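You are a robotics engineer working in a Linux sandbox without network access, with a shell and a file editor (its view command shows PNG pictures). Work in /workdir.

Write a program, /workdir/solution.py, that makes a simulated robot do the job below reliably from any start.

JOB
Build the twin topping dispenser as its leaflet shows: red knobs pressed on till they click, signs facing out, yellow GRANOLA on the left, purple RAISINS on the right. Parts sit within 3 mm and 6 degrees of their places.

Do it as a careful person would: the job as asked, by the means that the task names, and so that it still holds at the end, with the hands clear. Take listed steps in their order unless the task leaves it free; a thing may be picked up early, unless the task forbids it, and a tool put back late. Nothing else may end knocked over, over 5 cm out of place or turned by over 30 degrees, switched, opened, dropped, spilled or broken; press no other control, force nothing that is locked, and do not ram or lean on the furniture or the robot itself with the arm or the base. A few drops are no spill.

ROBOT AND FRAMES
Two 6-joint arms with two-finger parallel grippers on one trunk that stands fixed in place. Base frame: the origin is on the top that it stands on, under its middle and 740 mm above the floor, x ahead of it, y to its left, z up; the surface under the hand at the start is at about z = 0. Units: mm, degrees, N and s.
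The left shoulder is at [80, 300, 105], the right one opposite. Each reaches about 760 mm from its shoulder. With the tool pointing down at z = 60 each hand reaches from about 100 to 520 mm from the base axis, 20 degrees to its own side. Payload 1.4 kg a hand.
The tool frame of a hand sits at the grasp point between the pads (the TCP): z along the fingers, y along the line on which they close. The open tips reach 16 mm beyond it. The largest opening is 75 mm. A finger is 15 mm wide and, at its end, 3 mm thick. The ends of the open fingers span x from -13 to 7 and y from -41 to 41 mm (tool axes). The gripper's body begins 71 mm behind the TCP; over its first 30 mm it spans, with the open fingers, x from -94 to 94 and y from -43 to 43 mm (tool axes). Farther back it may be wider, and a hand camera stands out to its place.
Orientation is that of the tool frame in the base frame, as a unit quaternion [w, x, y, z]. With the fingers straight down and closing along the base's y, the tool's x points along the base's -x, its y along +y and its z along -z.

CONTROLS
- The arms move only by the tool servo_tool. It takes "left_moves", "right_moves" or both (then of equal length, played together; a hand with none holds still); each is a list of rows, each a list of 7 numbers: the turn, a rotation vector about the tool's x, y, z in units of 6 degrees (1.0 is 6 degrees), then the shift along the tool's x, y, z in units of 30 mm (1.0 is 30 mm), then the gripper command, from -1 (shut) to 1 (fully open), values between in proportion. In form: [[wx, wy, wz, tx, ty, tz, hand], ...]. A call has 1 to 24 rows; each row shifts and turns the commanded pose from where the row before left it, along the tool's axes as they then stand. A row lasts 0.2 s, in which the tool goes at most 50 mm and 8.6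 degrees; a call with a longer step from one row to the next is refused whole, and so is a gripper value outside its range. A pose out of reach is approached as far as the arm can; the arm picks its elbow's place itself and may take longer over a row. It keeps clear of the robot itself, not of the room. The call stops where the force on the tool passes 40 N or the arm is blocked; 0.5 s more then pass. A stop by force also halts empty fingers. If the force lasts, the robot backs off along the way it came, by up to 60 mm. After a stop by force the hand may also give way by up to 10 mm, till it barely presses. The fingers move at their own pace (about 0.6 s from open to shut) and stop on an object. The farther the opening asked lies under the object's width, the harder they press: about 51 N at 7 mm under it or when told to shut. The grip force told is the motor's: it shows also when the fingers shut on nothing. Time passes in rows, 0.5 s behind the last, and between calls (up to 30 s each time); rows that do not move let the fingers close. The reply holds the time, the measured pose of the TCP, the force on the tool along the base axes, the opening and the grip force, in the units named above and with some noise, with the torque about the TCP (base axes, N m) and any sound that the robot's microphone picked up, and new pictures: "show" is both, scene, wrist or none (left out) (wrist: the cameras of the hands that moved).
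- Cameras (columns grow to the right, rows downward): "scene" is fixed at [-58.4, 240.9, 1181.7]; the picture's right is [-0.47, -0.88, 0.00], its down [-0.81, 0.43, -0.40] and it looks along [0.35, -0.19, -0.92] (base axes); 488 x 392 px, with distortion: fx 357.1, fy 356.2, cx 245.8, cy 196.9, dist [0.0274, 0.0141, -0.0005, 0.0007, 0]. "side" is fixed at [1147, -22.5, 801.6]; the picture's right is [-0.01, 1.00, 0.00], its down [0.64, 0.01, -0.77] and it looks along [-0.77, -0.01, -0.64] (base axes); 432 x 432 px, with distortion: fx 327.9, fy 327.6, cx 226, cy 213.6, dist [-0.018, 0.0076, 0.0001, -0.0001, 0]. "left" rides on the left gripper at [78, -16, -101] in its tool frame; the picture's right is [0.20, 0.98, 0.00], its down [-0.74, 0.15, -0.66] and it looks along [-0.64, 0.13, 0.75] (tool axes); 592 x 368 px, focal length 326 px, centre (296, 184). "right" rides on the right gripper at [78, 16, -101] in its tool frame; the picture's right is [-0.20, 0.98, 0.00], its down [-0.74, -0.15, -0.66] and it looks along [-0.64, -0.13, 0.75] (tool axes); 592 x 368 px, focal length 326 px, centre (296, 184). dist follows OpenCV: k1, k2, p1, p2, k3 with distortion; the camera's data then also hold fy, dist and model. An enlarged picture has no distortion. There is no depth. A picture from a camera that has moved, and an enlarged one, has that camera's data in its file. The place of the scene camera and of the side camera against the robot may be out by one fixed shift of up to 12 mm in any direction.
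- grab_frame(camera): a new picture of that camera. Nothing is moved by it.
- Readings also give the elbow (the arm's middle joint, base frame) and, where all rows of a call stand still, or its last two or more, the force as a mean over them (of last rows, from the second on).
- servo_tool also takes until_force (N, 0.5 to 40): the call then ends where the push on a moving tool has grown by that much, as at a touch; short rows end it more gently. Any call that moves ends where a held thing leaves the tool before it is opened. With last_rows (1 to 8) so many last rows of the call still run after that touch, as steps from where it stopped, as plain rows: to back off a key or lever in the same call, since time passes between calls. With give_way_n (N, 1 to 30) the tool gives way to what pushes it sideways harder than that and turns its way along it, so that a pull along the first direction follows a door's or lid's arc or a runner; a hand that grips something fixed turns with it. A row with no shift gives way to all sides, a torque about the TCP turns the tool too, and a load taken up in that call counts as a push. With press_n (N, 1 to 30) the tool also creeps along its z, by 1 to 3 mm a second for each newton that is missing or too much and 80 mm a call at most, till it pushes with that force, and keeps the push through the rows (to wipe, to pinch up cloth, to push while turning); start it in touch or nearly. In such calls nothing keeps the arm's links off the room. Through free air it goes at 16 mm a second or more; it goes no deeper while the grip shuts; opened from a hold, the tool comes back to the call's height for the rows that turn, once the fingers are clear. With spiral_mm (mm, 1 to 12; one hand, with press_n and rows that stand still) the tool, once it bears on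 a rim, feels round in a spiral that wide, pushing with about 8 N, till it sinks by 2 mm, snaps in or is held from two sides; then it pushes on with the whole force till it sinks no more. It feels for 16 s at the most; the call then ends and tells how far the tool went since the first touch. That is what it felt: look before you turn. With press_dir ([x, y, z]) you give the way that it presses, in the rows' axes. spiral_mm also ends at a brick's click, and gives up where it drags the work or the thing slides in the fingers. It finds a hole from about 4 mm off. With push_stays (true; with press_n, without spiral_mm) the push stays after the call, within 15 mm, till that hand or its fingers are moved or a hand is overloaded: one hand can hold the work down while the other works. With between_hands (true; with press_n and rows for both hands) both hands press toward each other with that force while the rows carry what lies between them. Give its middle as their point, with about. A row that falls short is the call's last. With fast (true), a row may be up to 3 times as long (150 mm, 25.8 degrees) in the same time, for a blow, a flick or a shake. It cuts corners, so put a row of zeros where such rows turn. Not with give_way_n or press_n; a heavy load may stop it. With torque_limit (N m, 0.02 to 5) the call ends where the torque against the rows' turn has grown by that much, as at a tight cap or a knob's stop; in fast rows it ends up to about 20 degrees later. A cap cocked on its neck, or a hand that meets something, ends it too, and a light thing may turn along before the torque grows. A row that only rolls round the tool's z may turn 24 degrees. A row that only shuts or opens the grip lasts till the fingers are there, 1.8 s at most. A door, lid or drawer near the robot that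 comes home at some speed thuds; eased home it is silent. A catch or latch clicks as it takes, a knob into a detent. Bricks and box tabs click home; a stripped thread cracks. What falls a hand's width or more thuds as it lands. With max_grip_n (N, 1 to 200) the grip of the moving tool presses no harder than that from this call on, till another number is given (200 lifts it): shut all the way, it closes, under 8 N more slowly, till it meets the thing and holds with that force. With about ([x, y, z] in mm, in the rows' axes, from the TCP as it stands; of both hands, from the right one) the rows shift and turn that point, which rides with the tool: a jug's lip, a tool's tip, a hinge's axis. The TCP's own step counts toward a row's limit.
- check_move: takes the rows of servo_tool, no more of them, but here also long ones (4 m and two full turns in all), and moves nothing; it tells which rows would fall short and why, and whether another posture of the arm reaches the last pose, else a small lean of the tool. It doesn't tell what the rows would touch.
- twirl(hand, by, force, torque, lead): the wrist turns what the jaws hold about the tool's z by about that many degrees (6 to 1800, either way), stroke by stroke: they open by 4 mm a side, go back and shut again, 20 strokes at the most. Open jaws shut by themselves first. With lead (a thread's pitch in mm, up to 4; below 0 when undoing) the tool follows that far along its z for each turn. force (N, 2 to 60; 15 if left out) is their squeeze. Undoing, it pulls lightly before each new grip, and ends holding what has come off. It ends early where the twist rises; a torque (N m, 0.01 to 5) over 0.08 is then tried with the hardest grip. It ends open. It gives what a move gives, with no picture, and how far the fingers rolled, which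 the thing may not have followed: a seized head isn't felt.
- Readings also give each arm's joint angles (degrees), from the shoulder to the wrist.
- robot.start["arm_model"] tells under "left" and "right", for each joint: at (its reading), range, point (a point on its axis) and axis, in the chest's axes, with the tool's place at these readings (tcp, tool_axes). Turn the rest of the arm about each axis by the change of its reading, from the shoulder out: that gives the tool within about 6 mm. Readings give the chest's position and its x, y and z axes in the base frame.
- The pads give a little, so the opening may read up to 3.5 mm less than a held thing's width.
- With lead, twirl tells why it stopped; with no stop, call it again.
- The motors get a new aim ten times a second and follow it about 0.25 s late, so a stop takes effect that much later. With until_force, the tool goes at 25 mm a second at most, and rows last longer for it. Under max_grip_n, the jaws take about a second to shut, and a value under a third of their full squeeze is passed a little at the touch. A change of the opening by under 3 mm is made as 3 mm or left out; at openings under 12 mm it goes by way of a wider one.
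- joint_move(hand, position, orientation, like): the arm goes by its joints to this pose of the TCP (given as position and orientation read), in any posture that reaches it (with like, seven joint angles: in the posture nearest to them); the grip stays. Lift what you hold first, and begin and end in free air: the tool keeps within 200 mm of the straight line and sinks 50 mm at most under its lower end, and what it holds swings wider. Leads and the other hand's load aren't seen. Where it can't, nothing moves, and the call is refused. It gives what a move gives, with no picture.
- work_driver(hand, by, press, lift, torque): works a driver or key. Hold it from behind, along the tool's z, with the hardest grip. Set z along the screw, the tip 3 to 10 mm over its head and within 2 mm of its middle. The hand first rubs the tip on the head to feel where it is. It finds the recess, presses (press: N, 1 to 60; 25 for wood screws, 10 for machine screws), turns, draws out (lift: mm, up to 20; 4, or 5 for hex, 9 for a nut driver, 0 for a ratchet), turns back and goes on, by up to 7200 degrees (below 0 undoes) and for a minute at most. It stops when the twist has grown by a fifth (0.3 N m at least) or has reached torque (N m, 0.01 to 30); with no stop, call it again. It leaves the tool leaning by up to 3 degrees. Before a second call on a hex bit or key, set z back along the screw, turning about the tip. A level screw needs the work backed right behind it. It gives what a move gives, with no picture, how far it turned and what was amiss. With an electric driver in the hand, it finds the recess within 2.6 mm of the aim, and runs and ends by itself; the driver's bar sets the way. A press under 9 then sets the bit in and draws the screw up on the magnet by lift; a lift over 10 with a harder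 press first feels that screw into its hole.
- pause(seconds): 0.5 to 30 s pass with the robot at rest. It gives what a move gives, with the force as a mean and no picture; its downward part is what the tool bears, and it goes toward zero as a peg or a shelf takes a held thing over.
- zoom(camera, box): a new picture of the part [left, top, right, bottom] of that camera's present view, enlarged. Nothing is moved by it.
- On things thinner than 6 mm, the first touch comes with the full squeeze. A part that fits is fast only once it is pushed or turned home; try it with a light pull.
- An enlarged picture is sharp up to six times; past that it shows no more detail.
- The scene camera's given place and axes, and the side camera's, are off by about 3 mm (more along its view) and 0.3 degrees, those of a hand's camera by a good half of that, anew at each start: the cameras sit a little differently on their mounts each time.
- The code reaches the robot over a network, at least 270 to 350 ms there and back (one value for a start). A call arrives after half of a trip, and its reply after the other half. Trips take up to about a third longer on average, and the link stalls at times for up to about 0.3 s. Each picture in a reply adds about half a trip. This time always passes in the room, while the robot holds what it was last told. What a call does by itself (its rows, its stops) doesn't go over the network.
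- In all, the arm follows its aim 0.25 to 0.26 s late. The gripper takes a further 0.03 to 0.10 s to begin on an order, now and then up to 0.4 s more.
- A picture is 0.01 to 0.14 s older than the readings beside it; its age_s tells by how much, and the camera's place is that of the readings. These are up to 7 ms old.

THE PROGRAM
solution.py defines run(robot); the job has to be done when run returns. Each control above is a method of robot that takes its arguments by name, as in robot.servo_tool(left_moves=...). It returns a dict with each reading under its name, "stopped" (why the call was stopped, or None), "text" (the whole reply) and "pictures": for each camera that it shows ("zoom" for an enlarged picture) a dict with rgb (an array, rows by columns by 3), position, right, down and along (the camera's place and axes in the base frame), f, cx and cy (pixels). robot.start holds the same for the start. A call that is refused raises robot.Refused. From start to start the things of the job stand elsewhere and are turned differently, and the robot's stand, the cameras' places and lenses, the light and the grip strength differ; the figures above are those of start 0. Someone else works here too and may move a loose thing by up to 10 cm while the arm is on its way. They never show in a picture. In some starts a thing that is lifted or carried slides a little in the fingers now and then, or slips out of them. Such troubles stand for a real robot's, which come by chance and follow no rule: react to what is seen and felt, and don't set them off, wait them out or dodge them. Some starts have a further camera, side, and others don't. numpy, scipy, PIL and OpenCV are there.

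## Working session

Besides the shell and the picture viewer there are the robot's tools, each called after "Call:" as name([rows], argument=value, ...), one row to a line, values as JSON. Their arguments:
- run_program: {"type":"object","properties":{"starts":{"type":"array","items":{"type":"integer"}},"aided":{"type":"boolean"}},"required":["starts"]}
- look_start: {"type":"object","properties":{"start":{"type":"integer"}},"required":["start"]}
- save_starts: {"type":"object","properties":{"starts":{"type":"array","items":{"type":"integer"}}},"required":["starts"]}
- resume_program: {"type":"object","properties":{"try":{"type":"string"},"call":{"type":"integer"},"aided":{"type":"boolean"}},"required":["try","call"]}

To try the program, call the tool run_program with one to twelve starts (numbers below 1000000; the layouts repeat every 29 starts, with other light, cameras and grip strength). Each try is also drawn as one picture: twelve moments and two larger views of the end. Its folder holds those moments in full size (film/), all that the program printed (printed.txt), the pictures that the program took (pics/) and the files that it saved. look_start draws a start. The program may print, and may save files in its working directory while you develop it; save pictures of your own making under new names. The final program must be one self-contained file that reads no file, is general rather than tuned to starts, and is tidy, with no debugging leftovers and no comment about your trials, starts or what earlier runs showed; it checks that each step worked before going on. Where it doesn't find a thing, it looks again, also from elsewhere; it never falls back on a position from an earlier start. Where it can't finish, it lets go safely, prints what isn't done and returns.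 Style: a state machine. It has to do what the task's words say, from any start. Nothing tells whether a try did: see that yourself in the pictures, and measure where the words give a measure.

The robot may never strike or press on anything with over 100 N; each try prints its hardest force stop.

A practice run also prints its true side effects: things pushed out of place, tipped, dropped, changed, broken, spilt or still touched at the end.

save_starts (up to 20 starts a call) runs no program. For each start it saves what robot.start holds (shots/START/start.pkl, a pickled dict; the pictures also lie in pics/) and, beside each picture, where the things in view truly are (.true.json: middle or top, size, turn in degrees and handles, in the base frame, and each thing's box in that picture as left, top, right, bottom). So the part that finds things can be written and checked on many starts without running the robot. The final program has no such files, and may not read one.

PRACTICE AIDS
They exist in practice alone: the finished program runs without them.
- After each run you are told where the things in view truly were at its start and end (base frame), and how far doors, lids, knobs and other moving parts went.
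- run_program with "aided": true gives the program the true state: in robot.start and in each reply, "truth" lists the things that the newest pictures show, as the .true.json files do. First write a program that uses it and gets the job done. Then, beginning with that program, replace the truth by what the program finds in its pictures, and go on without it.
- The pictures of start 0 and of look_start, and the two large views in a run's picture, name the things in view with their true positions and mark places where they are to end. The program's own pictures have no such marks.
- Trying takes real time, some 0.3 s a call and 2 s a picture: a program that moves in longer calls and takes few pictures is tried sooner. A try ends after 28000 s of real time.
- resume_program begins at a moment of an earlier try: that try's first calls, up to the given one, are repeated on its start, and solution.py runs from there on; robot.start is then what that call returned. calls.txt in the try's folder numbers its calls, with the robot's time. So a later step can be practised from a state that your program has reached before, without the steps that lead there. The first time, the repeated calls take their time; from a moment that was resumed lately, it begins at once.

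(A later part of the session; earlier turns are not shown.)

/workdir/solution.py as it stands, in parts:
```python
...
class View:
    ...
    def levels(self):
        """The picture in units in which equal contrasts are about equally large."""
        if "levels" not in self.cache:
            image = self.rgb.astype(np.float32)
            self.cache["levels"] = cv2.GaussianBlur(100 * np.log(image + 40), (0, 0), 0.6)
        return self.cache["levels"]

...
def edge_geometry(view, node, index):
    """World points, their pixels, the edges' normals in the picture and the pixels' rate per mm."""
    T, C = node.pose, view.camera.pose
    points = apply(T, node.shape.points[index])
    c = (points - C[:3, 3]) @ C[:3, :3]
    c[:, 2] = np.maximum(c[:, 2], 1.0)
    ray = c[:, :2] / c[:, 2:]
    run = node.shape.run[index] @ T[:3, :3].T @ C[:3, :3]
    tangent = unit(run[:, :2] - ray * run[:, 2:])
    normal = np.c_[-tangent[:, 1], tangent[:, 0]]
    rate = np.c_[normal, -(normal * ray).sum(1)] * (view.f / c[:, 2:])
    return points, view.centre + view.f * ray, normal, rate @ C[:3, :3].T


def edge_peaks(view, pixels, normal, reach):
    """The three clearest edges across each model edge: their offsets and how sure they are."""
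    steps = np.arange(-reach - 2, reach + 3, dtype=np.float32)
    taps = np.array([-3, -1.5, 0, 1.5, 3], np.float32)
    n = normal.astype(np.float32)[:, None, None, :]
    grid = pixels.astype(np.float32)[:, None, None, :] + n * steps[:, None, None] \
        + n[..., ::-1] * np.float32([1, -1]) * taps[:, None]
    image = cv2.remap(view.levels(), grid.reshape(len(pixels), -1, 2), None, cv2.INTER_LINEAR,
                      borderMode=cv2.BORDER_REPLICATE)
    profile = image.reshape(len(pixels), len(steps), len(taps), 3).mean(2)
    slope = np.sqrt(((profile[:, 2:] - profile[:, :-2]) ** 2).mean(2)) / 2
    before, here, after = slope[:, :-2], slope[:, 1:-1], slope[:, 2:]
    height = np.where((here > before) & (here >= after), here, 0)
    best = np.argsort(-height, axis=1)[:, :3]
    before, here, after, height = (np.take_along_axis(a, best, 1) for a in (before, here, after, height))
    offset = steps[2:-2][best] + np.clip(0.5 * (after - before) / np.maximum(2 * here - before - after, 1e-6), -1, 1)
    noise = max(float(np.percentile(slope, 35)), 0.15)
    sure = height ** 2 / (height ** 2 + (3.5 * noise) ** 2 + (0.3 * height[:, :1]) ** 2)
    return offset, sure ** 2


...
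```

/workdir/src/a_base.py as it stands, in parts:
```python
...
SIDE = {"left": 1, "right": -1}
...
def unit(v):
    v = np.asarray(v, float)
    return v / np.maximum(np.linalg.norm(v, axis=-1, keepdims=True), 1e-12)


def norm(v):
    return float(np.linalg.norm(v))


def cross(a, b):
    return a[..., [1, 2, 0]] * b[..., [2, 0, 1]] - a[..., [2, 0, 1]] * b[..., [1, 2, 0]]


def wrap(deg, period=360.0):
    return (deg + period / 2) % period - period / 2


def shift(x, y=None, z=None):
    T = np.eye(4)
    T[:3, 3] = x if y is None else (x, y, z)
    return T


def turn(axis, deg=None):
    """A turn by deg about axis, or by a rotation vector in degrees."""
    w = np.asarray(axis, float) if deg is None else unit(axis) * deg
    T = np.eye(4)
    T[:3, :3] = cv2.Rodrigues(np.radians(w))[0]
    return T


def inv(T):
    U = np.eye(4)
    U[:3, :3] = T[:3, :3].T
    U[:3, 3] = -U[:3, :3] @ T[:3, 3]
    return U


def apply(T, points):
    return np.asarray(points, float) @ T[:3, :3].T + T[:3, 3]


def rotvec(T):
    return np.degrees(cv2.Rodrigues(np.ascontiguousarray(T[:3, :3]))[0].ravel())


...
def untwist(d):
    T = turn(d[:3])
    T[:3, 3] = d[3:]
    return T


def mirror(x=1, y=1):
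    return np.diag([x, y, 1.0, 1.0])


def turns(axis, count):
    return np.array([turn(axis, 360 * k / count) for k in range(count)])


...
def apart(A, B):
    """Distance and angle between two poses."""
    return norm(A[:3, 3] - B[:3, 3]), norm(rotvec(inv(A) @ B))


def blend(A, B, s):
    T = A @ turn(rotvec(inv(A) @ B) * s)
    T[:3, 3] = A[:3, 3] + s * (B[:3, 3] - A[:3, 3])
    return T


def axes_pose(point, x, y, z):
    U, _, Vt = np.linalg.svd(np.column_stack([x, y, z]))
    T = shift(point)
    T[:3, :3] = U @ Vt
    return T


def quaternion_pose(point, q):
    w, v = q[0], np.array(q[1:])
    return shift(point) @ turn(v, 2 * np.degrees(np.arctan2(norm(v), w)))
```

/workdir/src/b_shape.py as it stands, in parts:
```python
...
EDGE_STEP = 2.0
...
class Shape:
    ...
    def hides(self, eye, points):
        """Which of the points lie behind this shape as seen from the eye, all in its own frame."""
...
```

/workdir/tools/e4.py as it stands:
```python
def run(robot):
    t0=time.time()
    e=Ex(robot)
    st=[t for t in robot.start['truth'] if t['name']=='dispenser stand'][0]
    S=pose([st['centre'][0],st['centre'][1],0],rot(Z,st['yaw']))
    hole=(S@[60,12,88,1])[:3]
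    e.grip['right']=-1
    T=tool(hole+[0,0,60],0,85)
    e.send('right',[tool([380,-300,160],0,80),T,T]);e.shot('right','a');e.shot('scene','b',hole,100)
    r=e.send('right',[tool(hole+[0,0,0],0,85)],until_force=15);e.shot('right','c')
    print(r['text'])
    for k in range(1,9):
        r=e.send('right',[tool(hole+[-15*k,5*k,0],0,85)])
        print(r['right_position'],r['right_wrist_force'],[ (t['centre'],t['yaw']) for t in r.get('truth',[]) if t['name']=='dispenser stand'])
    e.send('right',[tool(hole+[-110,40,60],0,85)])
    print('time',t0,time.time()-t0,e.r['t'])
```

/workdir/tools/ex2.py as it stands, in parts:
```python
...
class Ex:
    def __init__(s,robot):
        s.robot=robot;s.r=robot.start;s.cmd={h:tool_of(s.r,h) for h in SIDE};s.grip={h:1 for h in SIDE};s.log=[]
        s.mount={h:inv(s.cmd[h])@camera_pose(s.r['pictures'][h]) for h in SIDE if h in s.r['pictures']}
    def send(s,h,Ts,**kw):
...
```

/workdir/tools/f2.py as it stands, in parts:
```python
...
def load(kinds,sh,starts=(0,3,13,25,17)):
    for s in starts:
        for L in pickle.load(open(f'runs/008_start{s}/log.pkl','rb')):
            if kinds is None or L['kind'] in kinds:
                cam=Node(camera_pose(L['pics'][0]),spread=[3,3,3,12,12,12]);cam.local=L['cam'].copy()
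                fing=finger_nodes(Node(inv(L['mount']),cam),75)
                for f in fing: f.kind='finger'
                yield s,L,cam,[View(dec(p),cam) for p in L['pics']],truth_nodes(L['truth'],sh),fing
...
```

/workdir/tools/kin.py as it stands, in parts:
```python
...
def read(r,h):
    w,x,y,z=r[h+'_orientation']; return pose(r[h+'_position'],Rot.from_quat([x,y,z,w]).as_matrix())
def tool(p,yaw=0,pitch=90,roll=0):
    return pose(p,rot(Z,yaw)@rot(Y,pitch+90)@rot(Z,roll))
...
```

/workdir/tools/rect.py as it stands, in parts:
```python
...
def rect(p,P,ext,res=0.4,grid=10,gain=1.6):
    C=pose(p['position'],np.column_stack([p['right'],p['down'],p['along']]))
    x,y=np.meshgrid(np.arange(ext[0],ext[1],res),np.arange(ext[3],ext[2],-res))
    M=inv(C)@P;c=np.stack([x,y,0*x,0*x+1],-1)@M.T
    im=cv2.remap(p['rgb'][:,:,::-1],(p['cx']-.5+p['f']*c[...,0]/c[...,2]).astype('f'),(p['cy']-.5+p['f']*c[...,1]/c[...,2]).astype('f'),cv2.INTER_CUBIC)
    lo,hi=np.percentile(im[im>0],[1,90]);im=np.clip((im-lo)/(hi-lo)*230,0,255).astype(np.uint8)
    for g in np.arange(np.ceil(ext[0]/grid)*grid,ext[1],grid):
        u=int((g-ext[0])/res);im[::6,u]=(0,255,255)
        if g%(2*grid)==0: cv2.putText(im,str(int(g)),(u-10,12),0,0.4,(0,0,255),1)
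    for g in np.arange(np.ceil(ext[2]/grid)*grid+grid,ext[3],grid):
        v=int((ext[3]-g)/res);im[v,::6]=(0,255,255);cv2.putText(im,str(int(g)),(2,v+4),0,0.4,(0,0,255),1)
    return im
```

```bash
cd /workdir; cat > src/d_vision.py <<'E'

# ---------------------------------------------------------------- poses and how well they are known


class Node:
    """A frame that rides on a parent. The basis spans the ways in which its pose may be wrong."""

    def __init__(self, local, parent=None, shape=None, basis=np.eye(6)):
        self.local, self.parent, self.shape, self.basis = local.copy(), parent, shape, basis

    @property
    def pose(self):
        return self.local if self.parent is None else self.parent.pose @ self.local

    @pose.setter
    def pose(self, T):
        self.local = T.copy() if self.parent is None else inv(self.parent.pose) @ T

    def chain(self):
        return [self] if self.parent is None else self.parent.chain() + [self]


class Belief:
    """The joint covariance of all nodes whose pose is in doubt."""

    def __init__(self):
        self.slots, self.covariance = {}, np.zeros((0, 0))

    def doubt(self, node, spread, keep=0.0):
        """Keep a share of the node's doubt and add more, given along the base axes if the node has a shape."""
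        added = np.diag(np.square(spread))
        if node.shape is not None:
            axes = np.kron(np.eye(2), node.pose[:3, :3])
            added = axes.T @ added @ axes
        if node not in self.slots:
            self.slots[node] = len(self.covariance) + np.arange(len(added))
            self.covariance = np.pad(self.covariance, (0, len(added)))
        own = self.slots[node]
        self.covariance[own] *= keep
        self.covariance[:, own] *= keep
        self.covariance[np.ix_(own, own)] += added


# ---------------------------------------------------------------- pictures

HUES = {"green": (118, 22), "yellow": (78, 12), "orange": (52, 13), "red": (27, 13), "purple": (-58, 25)}


def camera_pose(picture):
    return axes_pose(picture["position"], picture["right"], picture["down"], picture["along"])


def ramp(x, low, high):
    return np.clip((x - low) / (high - low), 0, 1)


class View:
    """An undistorted picture, the node of its camera, and balls (x, y, z, r) that block its sight."""

    def __init__(self, picture, camera, balls=np.zeros((0, 4))):
        self.f, self.centre = picture["f"], np.array([picture["cx"], picture["cy"]]) - 0.5
        self.rgb, self.camera, self.cache = np.ascontiguousarray(picture["rgb"]), camera, {}
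        self.size = np.array(self.rgb.shape[1::-1])
        self.grey = np.median(self.rgb[::5, ::5].reshape(-1, 3), axis=0) + 1
        self.sight = np.full(self.rgb.shape[:2], 9999, np.uint16)
        pixels, depth = self.project(balls[:, :3])
        for k in np.argsort(-depth):
            if depth[k] > 1.5 * balls[k, 3] and np.abs(pixels[k]).max() < 1e4:
                radius = int(1.1 * self.f * balls[k, 3] / depth[k]) + 2
                cv2.circle(self.sight, tuple(pixels[k].astype(int).tolist()), radius, int(depth[k]), -1)

    def project(self, points):
        c = apply(inv(self.camera.pose), points)
        return self.centre + self.f * c[..., :2] / np.maximum(c[..., 2:], 1.0), c[..., 2]

    def shows(self, points):
        """Which points lie in the picture and clear of the balls."""
        pixels, depth = self.project(points)
        inside = np.all((pixels > 3) & (pixels < self.size - 4), axis=-1) & (depth > 15)
        u, v = np.where(inside[..., None], pixels, 0).astype(int).T
        return inside & (depth < self.sight[v, u])

    def levels(self):
        """The picture in units in which equal contrasts are about equally large."""
        if "levels" not in self.cache:
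            self.cache["levels"] = cv2.GaussianBlur(100 * np.log(self.rgb.astype(np.float32) + 40), (0, 0), 0.6)
        return self.cache["levels"]

    def edge_maps(self, blur):
        """For eight edge directions, how clearly such an edge lies at each pixel, in hundredths."""
        if blur not in self.cache:
            a = b = 0
            for channel in cv2.split(self.levels()):
                channel = cv2.GaussianBlur(channel, (0, 0), 0.9)
                gx, gy = cv2.Sobel(channel, -1, 1, 0, scale=0.072), cv2.Sobel(channel, -1, 0, 1, scale=0.072)
                a, b = a + gx * gx - gy * gy, b + 2 * gx * gy
            strength = np.hypot(a, b) + 1e-6
            noise = max(float(np.median(strength[::4, ::4])), 0.01)
            level = 100 * strength / (strength + 14 * noise + 0.5 * cv2.blur(strength, (7, 7)))
            maps = np.zeros((8,) + level.shape, np.int8)
            for k, (c, s) in enumerate(turns(Z, 8)[:, :2, 0].tolist()):
                m = cv2.dilate(level * (np.maximum(a * c + b * s, 0) / strength) ** 2, np.ones((blur, blur), np.uint8))
                m = cv2.GaussianBlur(m, (0, 0), 0.5 * blur)
                maps[k] = m - 0.6 * cv2.blur(m, (10 * blur + 1, 10 * blur + 1))
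            self.cache[blur] = maps
        return self.cache[blur]

    def likeness(self, colours, tint):
        """How much colours look like a tint, from 0 to 1, beside the grey of the table."""
        r, g, b = np.moveaxis(colours.astype(np.float32) / self.grey.astype(np.float32), -1, 0)
        u, v = (r - g) / (r + g + b + 0.25), (0.5 * (r + g) - b) / (r + g + b + 0.25)
        chroma, bright = np.hypot(u, v), (r + g + b) / 3
        if tint in HUES:
            hue, width = HUES[tint]
            return ramp(chroma, 0.04, 0.11) * np.exp(-0.5 * (wrap(np.degrees(np.arctan2(v, u)) - hue) / width) ** 2)
        if tint == "clear":
            return ramp(-u - v, 0, 0.04) * ramp(bright, 0.5, 0.75) * ramp(chroma, 0.16, 0.1)
        return ramp(chroma, 0.12, 0.06) * (ramp(bright, 0.95, 0.7) if tint == "dark" else ramp(bright, 0.9, 1.2))

    def tint_of(self, node, others):
        """How much the node's place in the picture has the node's colour."""
        points = apply(node.pose, node.shape.inner)
        points = points[unhidden(self, points, [o for o in others if o is not node])]
        u, v = self.project(points)[0].round().astype(int).T
        return float(self.likeness(self.rgb[v, u], node.shape.tint).sum() / max(len(u), 4))


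def unhidden(view, points, nodes):
    """Indices of the points that the view shows and that none of the nodes hides."""
    index, eye = np.flatnonzero(view.shows(points)), view.camera.pose[:3, 3]
    for node in nodes:
        if len(index):
            U = inv(node.pose)
            index = index[~node.shape.hides(apply(U, eye), apply(U, points[index]))]
    return index


def facing_edges(view, node, gap):
    """Indices of the node's edge points that face the view, about gap pixels apart."""
    shape = node.shape
    rays = shape.points - apply(inv(node.pose), view.camera.pose[:3, 3])
    distance = np.linalg.norm(rays, axis=1)
    index = np.flatnonzero(shape.rank < EDGE_STEP * view.f / (distance * gap))
    rays = rays[index] / distance[index, None]
    face1, face2 = (rays * shape.n1[index]).sum(1), (rays * shape.n2[index]).sum(1)
    crease = (np.minimum(face1, face2) < 0) | shape.clear[index] | shape.hollow[index]
    across = np.linalg.norm(cross(rays, shape.run[index]), axis=1)
    dense = shape.rank[index] < EDGE_STEP * view.f * across / (distance[index] * gap)
    return index[np.where(shape.smooth[index], face1 * face2 < 0, crease) & dense & (across > 0.35)]


def visible_edges(view, node, others, gap):
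    index = facing_edges(view, node, gap)
    points = apply(node.pose, node.shape.points[index] + 0.3 * node.shape.out[index])
    return index[unhidden(view, points, [node] + [o for o in others if o is not node])]


def edge_geometry(view, node, index):
    """World points, their pixels, the edges' normals in the picture and the pixels' rate per mm."""
    T, C = node.pose, view.camera.pose
    points = apply(T, node.shape.points[index])
    c = (points - C[:3, 3]) @ C[:3, :3]
    c[:, 2] = np.maximum(c[:, 2], 1.0)
    ray = c[:, :2] / c[:, 2:]
    run = node.shape.run[index] @ T[:3, :3].T @ C[:3, :3]
    tangent = unit(run[:, :2] - ray * run[:, 2:])
    normal = np.c_[-tangent[:, 1], tangent[:, 0]]
    rate = np.c_[normal, -(normal * ray).sum(1)] * (view.f / c[:, 2:])
    return points, view.centre + view.f * ray, normal, rate @ C[:3, :3].T


def direction_bins(normal):
    return np.round(np.arctan2(normal[:, 1], normal[:, 0]) * 8 / np.pi).astype(int) % 8


def edge_peaks(view, pixels, normal, reach):
    """The three clearest edges across each model edge: their offsets and how sure they are."""
    steps = np.arange(-reach - 2, reach + 3, dtype=np.float32)
    taps = np.array([-3, -1.5, 0, 1.5, 3], np.float32)
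    n = normal.astype(np.float32)[:, None, None, :]
    grid = pixels.astype(np.float32)[:, None, None, :] + n * steps[:, None, None] \
        + n[..., ::-1] * np.float32([1, -1]) * taps[:, None]
    image = cv2.remap(view.levels(), grid.reshape(len(pixels), -1, 2), None, cv2.INTER_LINEAR,
                      borderMode=cv2.BORDER_REPLICATE)
    profile = image.reshape(len(pixels), len(steps), len(taps), 3).mean(2)
    slope = np.sqrt(((profile[:, 2:] - profile[:, :-2]) ** 2).mean(2)) / 2
    before, here, after = slope[:, :-2], slope[:, 1:-1], slope[:, 2:]
    height = np.where((here > before) & (here >= after), here, 0)
    best = np.argsort(-height, axis=1)[:, :3]
    before, here, after, height = (np.take_along_axis(a, best, 1) for a in (before, here, after, height))
    offset = steps[2:-2][best] + np.clip(0.5 * (after - before) / np.maximum(2 * here - before - after, 1e-6), -1, 1)
    noise = max(float(np.percentile(slope, 35)), 0.15)
    sure = height ** 2 / (height ** 2 + (3.5 * noise) ** 2 + (0.3 * height[:, :1]) ** 2)
    return offset, sure ** 2


# ---------------------------------------------------------------- fitting shapes to pictures


class Fit:
    """Moves all doubtful nodes within their doubt till the things' edges meet those in the views."""

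    def __init__(self, belief, views, things, hiders):
        self.belief, self.views, self.things, self.hiders = belief, views, things, hiders
        chains = [n for end in things + [v.camera for v in views] for n in end.chain()]
        self.free = [n for n in dict.fromkeys(chains) if n in belief.slots]
        self.slots = np.concatenate([belief.slots[n] for n in self.free])
        ends = np.cumsum([n.basis.shape[1] for n in self.free])
        self.columns = {n: slice(end - n.basis.shape[1], end) for n, end in zip(self.free, ends)}
        self.origin = [n.local for n in self.free]
        self.covariance = belief.covariance[np.ix_(self.slots, self.slots)]
        self.prior = self.hessian = np.linalg.inv(self.covariance)
        self.error, self.rough = np.zeros(len(self.slots)), self.covariance
        self.support, self.seen = {}, {}

    def move_to(self, error):
        self.error = error
        for node, origin in zip(self.free, self.origin):
            node.local = origin @ untwist(node.basis @ error[self.columns[node]])

    def jacobian(self, view, node, points, rate):
        motion = np.zeros((6, len(self.slots)))
        for sign, end in ((1, node), (-1, view.camera)):
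            T = np.eye(4)
            for link in end.chain():
                T = T @ link.local
                if link in self.columns:
                    spin, slide = np.radians(T[:3, :3] @ link.basis[:3]), T[:3, :3] @ link.basis[3:]
                    motion[:, self.columns[link]] += sign * np.vstack([spin, slide + cross(T[:3, 3], spin.T).T])
        return np.hstack([cross(points, rate), rate]) @ motion

    def template(self, view, pairs):
        parts = [edge_geometry(view, node, index) for node, index in pairs]
        rows = [self.jacobian(view, node, part[0], part[3]) for (node, _), part in zip(pairs, parts)]
        return np.concatenate([p[1] for p in parts]), np.concatenate([p[2] for p in parts]), np.concatenate(rows)

    def align(self, view, things):
        """Find the things roughly, by sliding their edges over the view in likely attitudes."""
        pairs = [(t, visible_edges(view, t, self.hiders, 8)) for t in things]
        total = sum(len(index) for _, index in pairs)
        if total < 12:
            return
        pairs = [(t, index[::1 + total // 130]) for t, index in pairs]
        pixels, normal, J = self.template(view, pairs)
        sliding = np.linalg.solve(normal.T @ normal + 0.01 * np.eye(2), normal.T @ J)
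        bending = J - normal @ sliding
        slide_spread = sliding @ self.rough @ sliding.T + 4 * np.eye(2)
        gain = self.rough @ sliding.T @ np.linalg.inv(slide_spread)
        root = np.linalg.cholesky(self.rough - gain @ sliding @ self.rough + 1e-9 * np.eye(len(J.T)))
        _, sizes, modes = np.linalg.svd(bending @ root / np.sqrt(len(J)), full_matrices=False)
        reach = int(min(3 * np.sqrt(np.linalg.eigvalsh(slide_spread)[-1]), 120))
        if reach < 9 and sizes[0] < 2:
            return
        counts = np.minimum((sizes[:3] / 1.6).astype(int), (4, 2, 1))
        steps = np.arange(-reach, reach + 1, 2)
        shifts = np.stack(np.meshgrid(steps, steps), -1)
        unlikely = 0.004 * (shifts @ np.linalg.inv(slide_spread) * shifts).sum(-1)
        maps = np.pad(view.edge_maps(3), ((0, 0), (reach, reach), (reach, reach)))
        start, best = self.error, (-np.inf, self.error)
        for amounts in itertools.product(*(np.arange(-c, c + 1) * 2.4 / (c + 0.5) for c in counts)):
            error = start + root @ modes[:3].T @ amounts
            self.move_to(error)
            pixels = np.concatenate([view.project(apply(t.pose, t.shape.points[index]))[0] for t, index in pairs])
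            pixels = np.clip(pixels.round().astype(int), 0, view.size - 1)
            score = np.zeros(unlikely.shape, np.int16)
            for (u, v), k in zip(pixels.tolist(), direction_bins(normal).tolist()):
                score += maps[k, v:v + 2 * reach + 1:2, u:u + 2 * reach + 1:2]
            score = score / (100 * len(pixels)) - unlikely - 0.004 * np.square(amounts).sum()
            if score.max() > best[0]:
                best = score.max(), error + gain @ shifts.reshape(-1, 2)[score.argmax()]
        self.move_to(best[1])
        self.rough = np.linalg.inv(np.linalg.inv(self.rough) + J.T @ J / len(J))

    def refine(self, reaches=(8, 4, 3)):
        """Sets, for each thing, how many of its edge points are seen and what share of them is met."""
        pairs, met = [], np.zeros(0)
        for stage, reach in enumerate(reaches):
            if stage == 0 or reaches[stage - 1] > 4:
                pairs = [(v, t, visible_edges(v, t, self.hiders, 7)) for v in self.views for t in self.things]
                pairs = [pair for pair in pairs if len(pair[2]) > 2]
            if not pairs:
                break
            parts = []
            for view, thing, index in pairs:
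                points, pixels, normal, rate = edge_geometry(view, thing, index)
                slack = np.hypot(0.45, 0.12 * np.linalg.norm(rate, axis=1))
                crowd = np.full(len(index), 1 / (2 + len(index) / 40))
                parts.append((self.jacobian(view, thing, points, rate), *edge_peaks(view, pixels, normal, reach),
                              slack, crowd))
            J, offset, sure, slack, crowd = (np.concatenate(c) for c in zip(*parts))
            step = np.zeros(len(self.error))
            for width in np.geomspace(0.5 * reach, 0.12 * reach, 6):
                spread = np.hypot(width, slack)
                like = sure * np.exp(-0.5 * ((offset - (J @ step)[:, None]) / spread[:, None]) ** 2)
                share = like / (0.12 + like.sum(1, keepdims=True))
                weight = share.sum(1) * crowd / spread ** 2
                aim = (share * offset).sum(1) / np.maximum(share.sum(1), 1e-9)
                self.hessian = self.prior + J.T @ (J * weight[:, None])
                step = np.linalg.solve(self.hessian, J.T @ (weight * aim) - self.prior @ self.error)
            self.move_to(self.error + step)
            met = like.max(1)
        owners = np.array([self.things.index(t) for _, t, index in pairs for _ in index], int)
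        for k, thing in enumerate(self.things):
            self.seen[thing] = int((owners == k).sum())
            self.support[thing] = float(met[owners == k].sum() / max(self.seen[thing], 1)) if pairs else 0.0
        return self

    def undo(self):
        self.move_to(np.zeros(len(self.error)))

    def accept(self):
        """Hand what was learnt on to all other nodes in the belief."""
        belief = self.belief
        gain = belief.covariance[:, self.slots] @ self.prior
        change = gain @ self.error
        covariance = belief.covariance - gain @ (self.covariance - np.linalg.inv(self.hessian)) @ gain.T
        belief.covariance = (covariance + covariance.T) / 2
        for node, slots in belief.slots.items():
            if node not in self.columns:
                node.local = node.local @ untwist(node.basis @ change[slots])

E
cat > src/e_arm.py <<'E'

# ---------------------------------------------------------------- the arms

LOW = np.array([-148.0, -88.0, 22.0, -89.0, -84.0, -119.0])
HIGH = np.array([148.0, 118.0, 175.0, 89.0, 84.0, 119.0])
LINKS = np.array([[0, 0, 0], [20, 0, 0], [0, 0, 264], [245, 0, 60], [74, 0, 0], [0, 0, 0]], float)
JOINT_AXES = (2, 1, 1, 1, 2, 0)
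TOOL = shift(166.3, 0, -44) @ turn(Y, 90)
WIDEST = 75.0
BASE_DOUBT = (0.5, 0.6, 0.1, 10, 6, 2.5)
JOINT_DOUBT = (0.8, 0.6, 0.6, 2.8, 2.3, 3.5)
MOUNT_DOUBT = (0.2, 0.2, 0.2, 1.2, 1.2, 1.2)
WOBBLE = np.array([0.25, 0.25, 0.25, 1.0, 1.0, 1.0])


def link_steps(q):
    """Each link's pose in the link before it, for joint angles of any leading shape."""
    a = np.radians(np.asarray(q, float) - (0, 0, 90, 0, 0, 0))
    step = np.zeros(a.shape + (4, 4))
    step[..., :3, 3], step[..., 3, 3] = LINKS, 1
    for k, axis in enumerate(JOINT_AXES):
        i, j = (axis + 1) % 3, (axis + 2) % 3
        step[..., k, axis, axis] = 1
        step[..., k, i, i] = step[..., k, j, j] = np.cos(a[..., k])
        step[..., k, j, i], step[..., k, i, j] = np.sin(a[..., k]), -np.sin(a[..., k])
    return step


def frames(base, q, tool=TOOL):
    """Poses of the six links and the tool."""
    chain = list(itertools.accumulate(np.moveaxis(link_steps(q), -3, 0), np.matmul, initial=base))[1:]
    return np.stack(chain + [chain[-1] @ tool], -3)


def inverse(T):
    """Joint angles for tool poses seen from the shoulder; NaN where the arm is too short."""
    x, y, z = T[..., :3, 0], T[..., :3, 1], T[..., :3, 2]
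    wrist = T[..., :3, 3] - TOOL[0, 3] * z + TOOL[2, 3] * x
    heading = np.arctan2(wrist[..., 1], wrist[..., 0])
    c, s = np.cos(heading), np.sin(heading)
    swing = np.arcsin(np.clip(c * z[..., 1] - s * z[..., 0], -1, 1))
    pitch = np.arctan2(-z[..., 2], c * z[..., 0] + s * z[..., 1])
    pitch = np.where(pitch < -np.pi / 2, pitch + 2 * np.pi, pitch)
    up = np.stack([np.sin(pitch) * c, np.sin(pitch) * s, np.cos(pitch)], -1)
    roll = np.arctan2((y * up).sum(-1), -(x * up).sum(-1))
    u = np.hypot(wrist[..., 0], wrist[..., 1]) - LINKS[1, 0] - LINKS[4, 0] * np.cos(pitch)
    v = wrist[..., 2] + LINKS[4, 0] * np.sin(pitch)
    upper, fore, span = LINKS[2, 2], norm(LINKS[3]), np.hypot(u, v)
    cosine = (upper ** 2 + span ** 2 - fore ** 2) / (2 * upper * span)
    lean = np.arctan2(u, v) - np.arccos(np.where(np.abs(cosine) <= 1, cosine, np.nan))
    slope = np.arctan2(upper * np.cos(lean) - v, u - upper * np.sin(lean)) + np.arctan2(LINKS[3, 2], LINKS[3, 0])
    return np.degrees(np.stack([heading, lean, slope - lean + np.pi / 2, pitch - slope, swing, roll], -1))


def leeway(q):
    """Degrees to the nearest joint limit or to a wrist over the first axis; negative if out of reach."""
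    lean, slope, pitch = np.moveaxis(np.radians(np.cumsum(q[..., 1:4], -1) - (0, 90, 90)), -1, 0)
    out = LINKS[1, 0] + LINKS[2, 2] * np.sin(lean) + LINKS[3, 0] * np.cos(slope) + LINKS[3, 2] * np.sin(slope) \
        + LINKS[4, 0] * np.cos(pitch)
    return np.nan_to_num(np.minimum(np.minimum(q - LOW, HIGH - q).min(-1), (out - 90) / 4), nan=-99.0)


def row_of_balls(first, last, radius, count):
    return np.c_[np.linspace(first, last, count), np.full(count, radius)]


def finger_balls():
    """Balls (x, y, z, r) that fill the finger on the side of +y when the gripper is shut."""
    rows = ((14, -8, 2, 3), (9, -14, 2.5, 3), (3, -22, 3.3, 3), (-4, -30, 4.2, 3), (-12, -37, 5.3, 3),
            (-22, -45, 6.6, 3), (-34, -57, 8.3, 4), (-48, -76, 10, 4), (-63, -97, 12, 5))
    return np.vstack([row_of_balls((x + r, r, z), (7 - r, r, z), r, count) for z, x, r, count in rows])


def body_balls(camera):
    rails = [row_of_balls((-85, y, -75), (-4, y, -75), 17, 4) for y in (-29, 0, 29)]
    head = camera + (5, 0, -7)
    return np.vstack(rails + [row_of_balls((-44, 0, -105), (-44, 0, -165), 35, 3), [(-82, 0, -98, 20), (*head, 21)],
                              row_of_balls((-8, 5, -117), head - (22, 0, 0), 9, 5)])


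FINGER_BALLS = finger_balls()
LINK_BALLS = {1: row_of_balls((0, 0, 0), (0, 0, 264), 50, 6),
              2: row_of_balls((35, 0, 55), (245, 0, 60), 48, 5),
              3: np.vstack([row_of_balls((74, 0, 35), (74, 0, 72), 44, 2), [(30, 0, 45, 48)]])}


class Arm:
    """One arm: what it reads, what it was last told, and where its hand truly is."""

    def __init__(self, name, belief, start, finger):
        self.name, self.belief = name, belief
        self.shoulder = shift(60, 300 * SIDE[name], 105)
        self.base = parent = Node(self.shoulder)
        belief.doubt(self.base, BASE_DOUBT)
        self.links, self.joints = [], []
        for axis, spread in zip(JOINT_AXES, JOINT_DOUBT):
            self.links.append(Node(np.eye(4), parent))
            parent = Node(np.eye(4), self.links[-1], basis=np.eye(6)[:, [axis]])
            self.joints.append(parent)
            belief.doubt(parent, [spread])
        self.hand = Node(TOOL, parent)
        belief.doubt(self.hand, WOBBLE)
        self.aim = quaternion_pose(start[name + "_position"], start[name + "_orientation"])
        self.mount = inv(self.aim) @ camera_pose(start["pictures"][name])
        self.camera = Node(self.mount, self.hand)
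        belief.doubt(self.camera, MOUNT_DOUBT)
        self.fingers = [Node(mirror(1, side), self.hand, finger) for side in (1, -1)]
        self.body = body_balls(self.mount[:3, 3])
        self.q, self.trim, self.load = np.zeros(6), np.zeros(6), None
        self.read(start)
        self.opening = self.gap

    def read(self, reply):
        self.gap, self.force = reply[self.name + "_finger_gap"], np.array(reply[self.name + "_wrist_force"])
        self.stand_at(quaternion_pose(reply[self.name + "_position"], reply[self.name + "_orientation"]))
        for finger, side in zip(self.fingers, (1, -1)):
            finger.local = shift(0, side * self.gap / 2, 0) @ mirror(1, side)

    def stand_at(self, reading):
        """Take a new reading of the tool; what the joints' offsets don't explain fades with the way gone."""
        q = inverse(inv(self.shoulder) @ reading)
        q = self.q if np.isnan(q).any() else q
        keep = np.exp(-0.005 - norm(q - self.q) / 40)
        self.q, self.reading = q, reading
        self.hand.local = blend(TOOL, self.hand.local, keep)
        self.belief.doubt(self.hand, WOBBLE * np.sqrt(1 - keep ** 2), keep)
        for link, step in zip(self.links, link_steps(q)):
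            link.local = step

    def offsets(self):
        return np.array([rotvec(joint.local)[axis] for joint, axis in zip(self.joints, JOINT_AXES)])

    def solve(self, T):
        """The joint readings at which the hand truly has these poses."""
        return inverse(inv(self.base.pose) @ T @ inv(self.hand.local) @ TOOL) - self.offsets()

    def frames(self, q):
        return frames(self.base.pose, q + self.offsets(), self.hand.local)

    def reading_at(self, q):
        return frames(self.shoulder, q)[..., 6, :, :]

    def hand_balls(self, gap):
        """Balls (x, y, z, r) of the hand in its own frame, for openings of any leading shape."""
        finger = FINGER_BALLS + np.multiply.outer(np.asarray(gap) / 2, (0, 1, 0, 0))[..., None, :]
        body = np.broadcast_to(self.body, finger.shape[:-2] + self.body.shape)
        return np.concatenate([finger, finger * (1, -1, 1, 1), body], -2)

    def balls(self, q, gap):
        """Balls of the hand and then of the links, in the base frame."""
        F = self.frames(q)
        parts = [(6, self.hand_balls(gap)), *LINK_BALLS.items()]
        return np.concatenate([carry(F[..., k, :, :], balls) for k, balls in parts], -2)


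def carry(T, balls):
    centres = balls[..., :3] @ np.swapaxes(T[..., :3, :3], -1, -2) + T[..., None, :3, 3]
    return np.concatenate([centres, np.broadcast_to(balls[..., 3:], centres.shape[:-1] + (1,))], -1)

E
head -c 700 runs/003_start0/pics/000_left.json; python -c "
import pickle;s=pickle.load(open('/workdir/shots/0/start.pkl','rb'));print({k:v for k,v in s['pictures']['left'].items() if k!='rgb'}, s['left_orientation'],s['left_position'])"; for s in $(seq 0 28); do python -c "
import pickle;s=pickle.load(open('/workdir/shots/$s/start.pkl','rb'));print([round(x) for x in s['left_position']+s['right_position']] if isinstance(s['left_position'],list) else (s['left_position'].round(),s['right_position'].round()),end=' ')"; done
```

```text
{"position": [323.1, 280.8, 214.9], "right": [-0.2019, 0.9794, -0.0044], "down": [0.7522, 0.1579, 0.6398], "along": [0.6273, 0.1259, -0.7686], "f": 326.5, "cx": 296.0, "cy": 184.0, "age_s": 0.02}{'position': array([323.1, 280.8, 214.9]), 'right': array([-0.2019,  0.9794, -0.0044]), 'down': array([0.7522, 0.1579, 0.6398]), 'along': array([ 0.6273,  0.1259, -0.7686]), 'f': 326.5, 'cx': 296.0, 'cy': 184.0, 'age_s': 0.02} [-0.01, 0.0, 1.0, -0.003] [397.1, 296.1, 111.8]
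[397, 296, 112, 399, -297, 118] [399, 296, 118, 398, -297, 120] [388, 220, 126, 306, -297, 126] [398, 297, 113, 398, -296, 120] [400, 297, 117, 187, -628, 118] [398, 297, 126, 398, -297, 126] [389, 219, 124, 398, -297, 122] [399, 296, 119, 394, -296, 126] [398, 296, 112, 399, -296, 119] [398, 296, 129, 187, -628, 116] [389, 219, 121, 398, -297, 120] [397, 297, 113, 399, -297, 119] [399, 297, 116, 398, -296, 126] [398, 297, 112, 398, -297, 119] [394, 298, 111, 399, -297, 127] [398, 296, 117, 398, -296, 123] [400, 296, 107, 398, -297, 116] [395, 296, 119, 396, -297, 122] [394, 296, 143, 398, -297, 119] [310, 297, 112, 400, -296, 117] [398, 296, 112, 398, -297, 119] [398, 296, 113, 398, -296, 120] [398, 296, 110, 399, -296, 117] [399, 296, 110, 400, -296, 116] [398, 296, 112, 398, -296, 119] [398, 297, 118, 394, -297, 125] [398, 297, 112, 398, -296, 119] [388, 221, 124, 398, -296, 121] [398, 296, 112, 399, -296, 119] 
```

```bash
cd /workdir && ls && wc -l src/*.py tools/*.py
```

```text
old
pics
runs
shots
solution.py
src
start0
tools
v
  119 src/a_base.py
  164 src/b_shape.py
  138 src/c_models.py
  321 src/d_vision.py
  159 src/e_arm.py
   13 tools/aim.py
    1 tools/dims.py
   37 tools/e1.py
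   12 tools/e2.py
   37 tools/e3.py
   16 tools/e4.py
   30 tools/e5.py
   22 tools/e6.py
   52 tools/ex.py
   29 tools/ex2.py
   17 tools/f1.py
   22 tools/f2.py
   19 tools/f3.py
   13 tools/f4.py
   48 tools/f5.py
   34 tools/f6.py
   64 tools/kin.py
   18 tools/lay.py
   79 tools/lib.py
    8 tools/m2.py
  103 tools/models.py
   18 tools/mont.py
   15 tools/plan_view.py
   17 tools/rect.py
   14 tools/truthnodes.py
 1639 total
```

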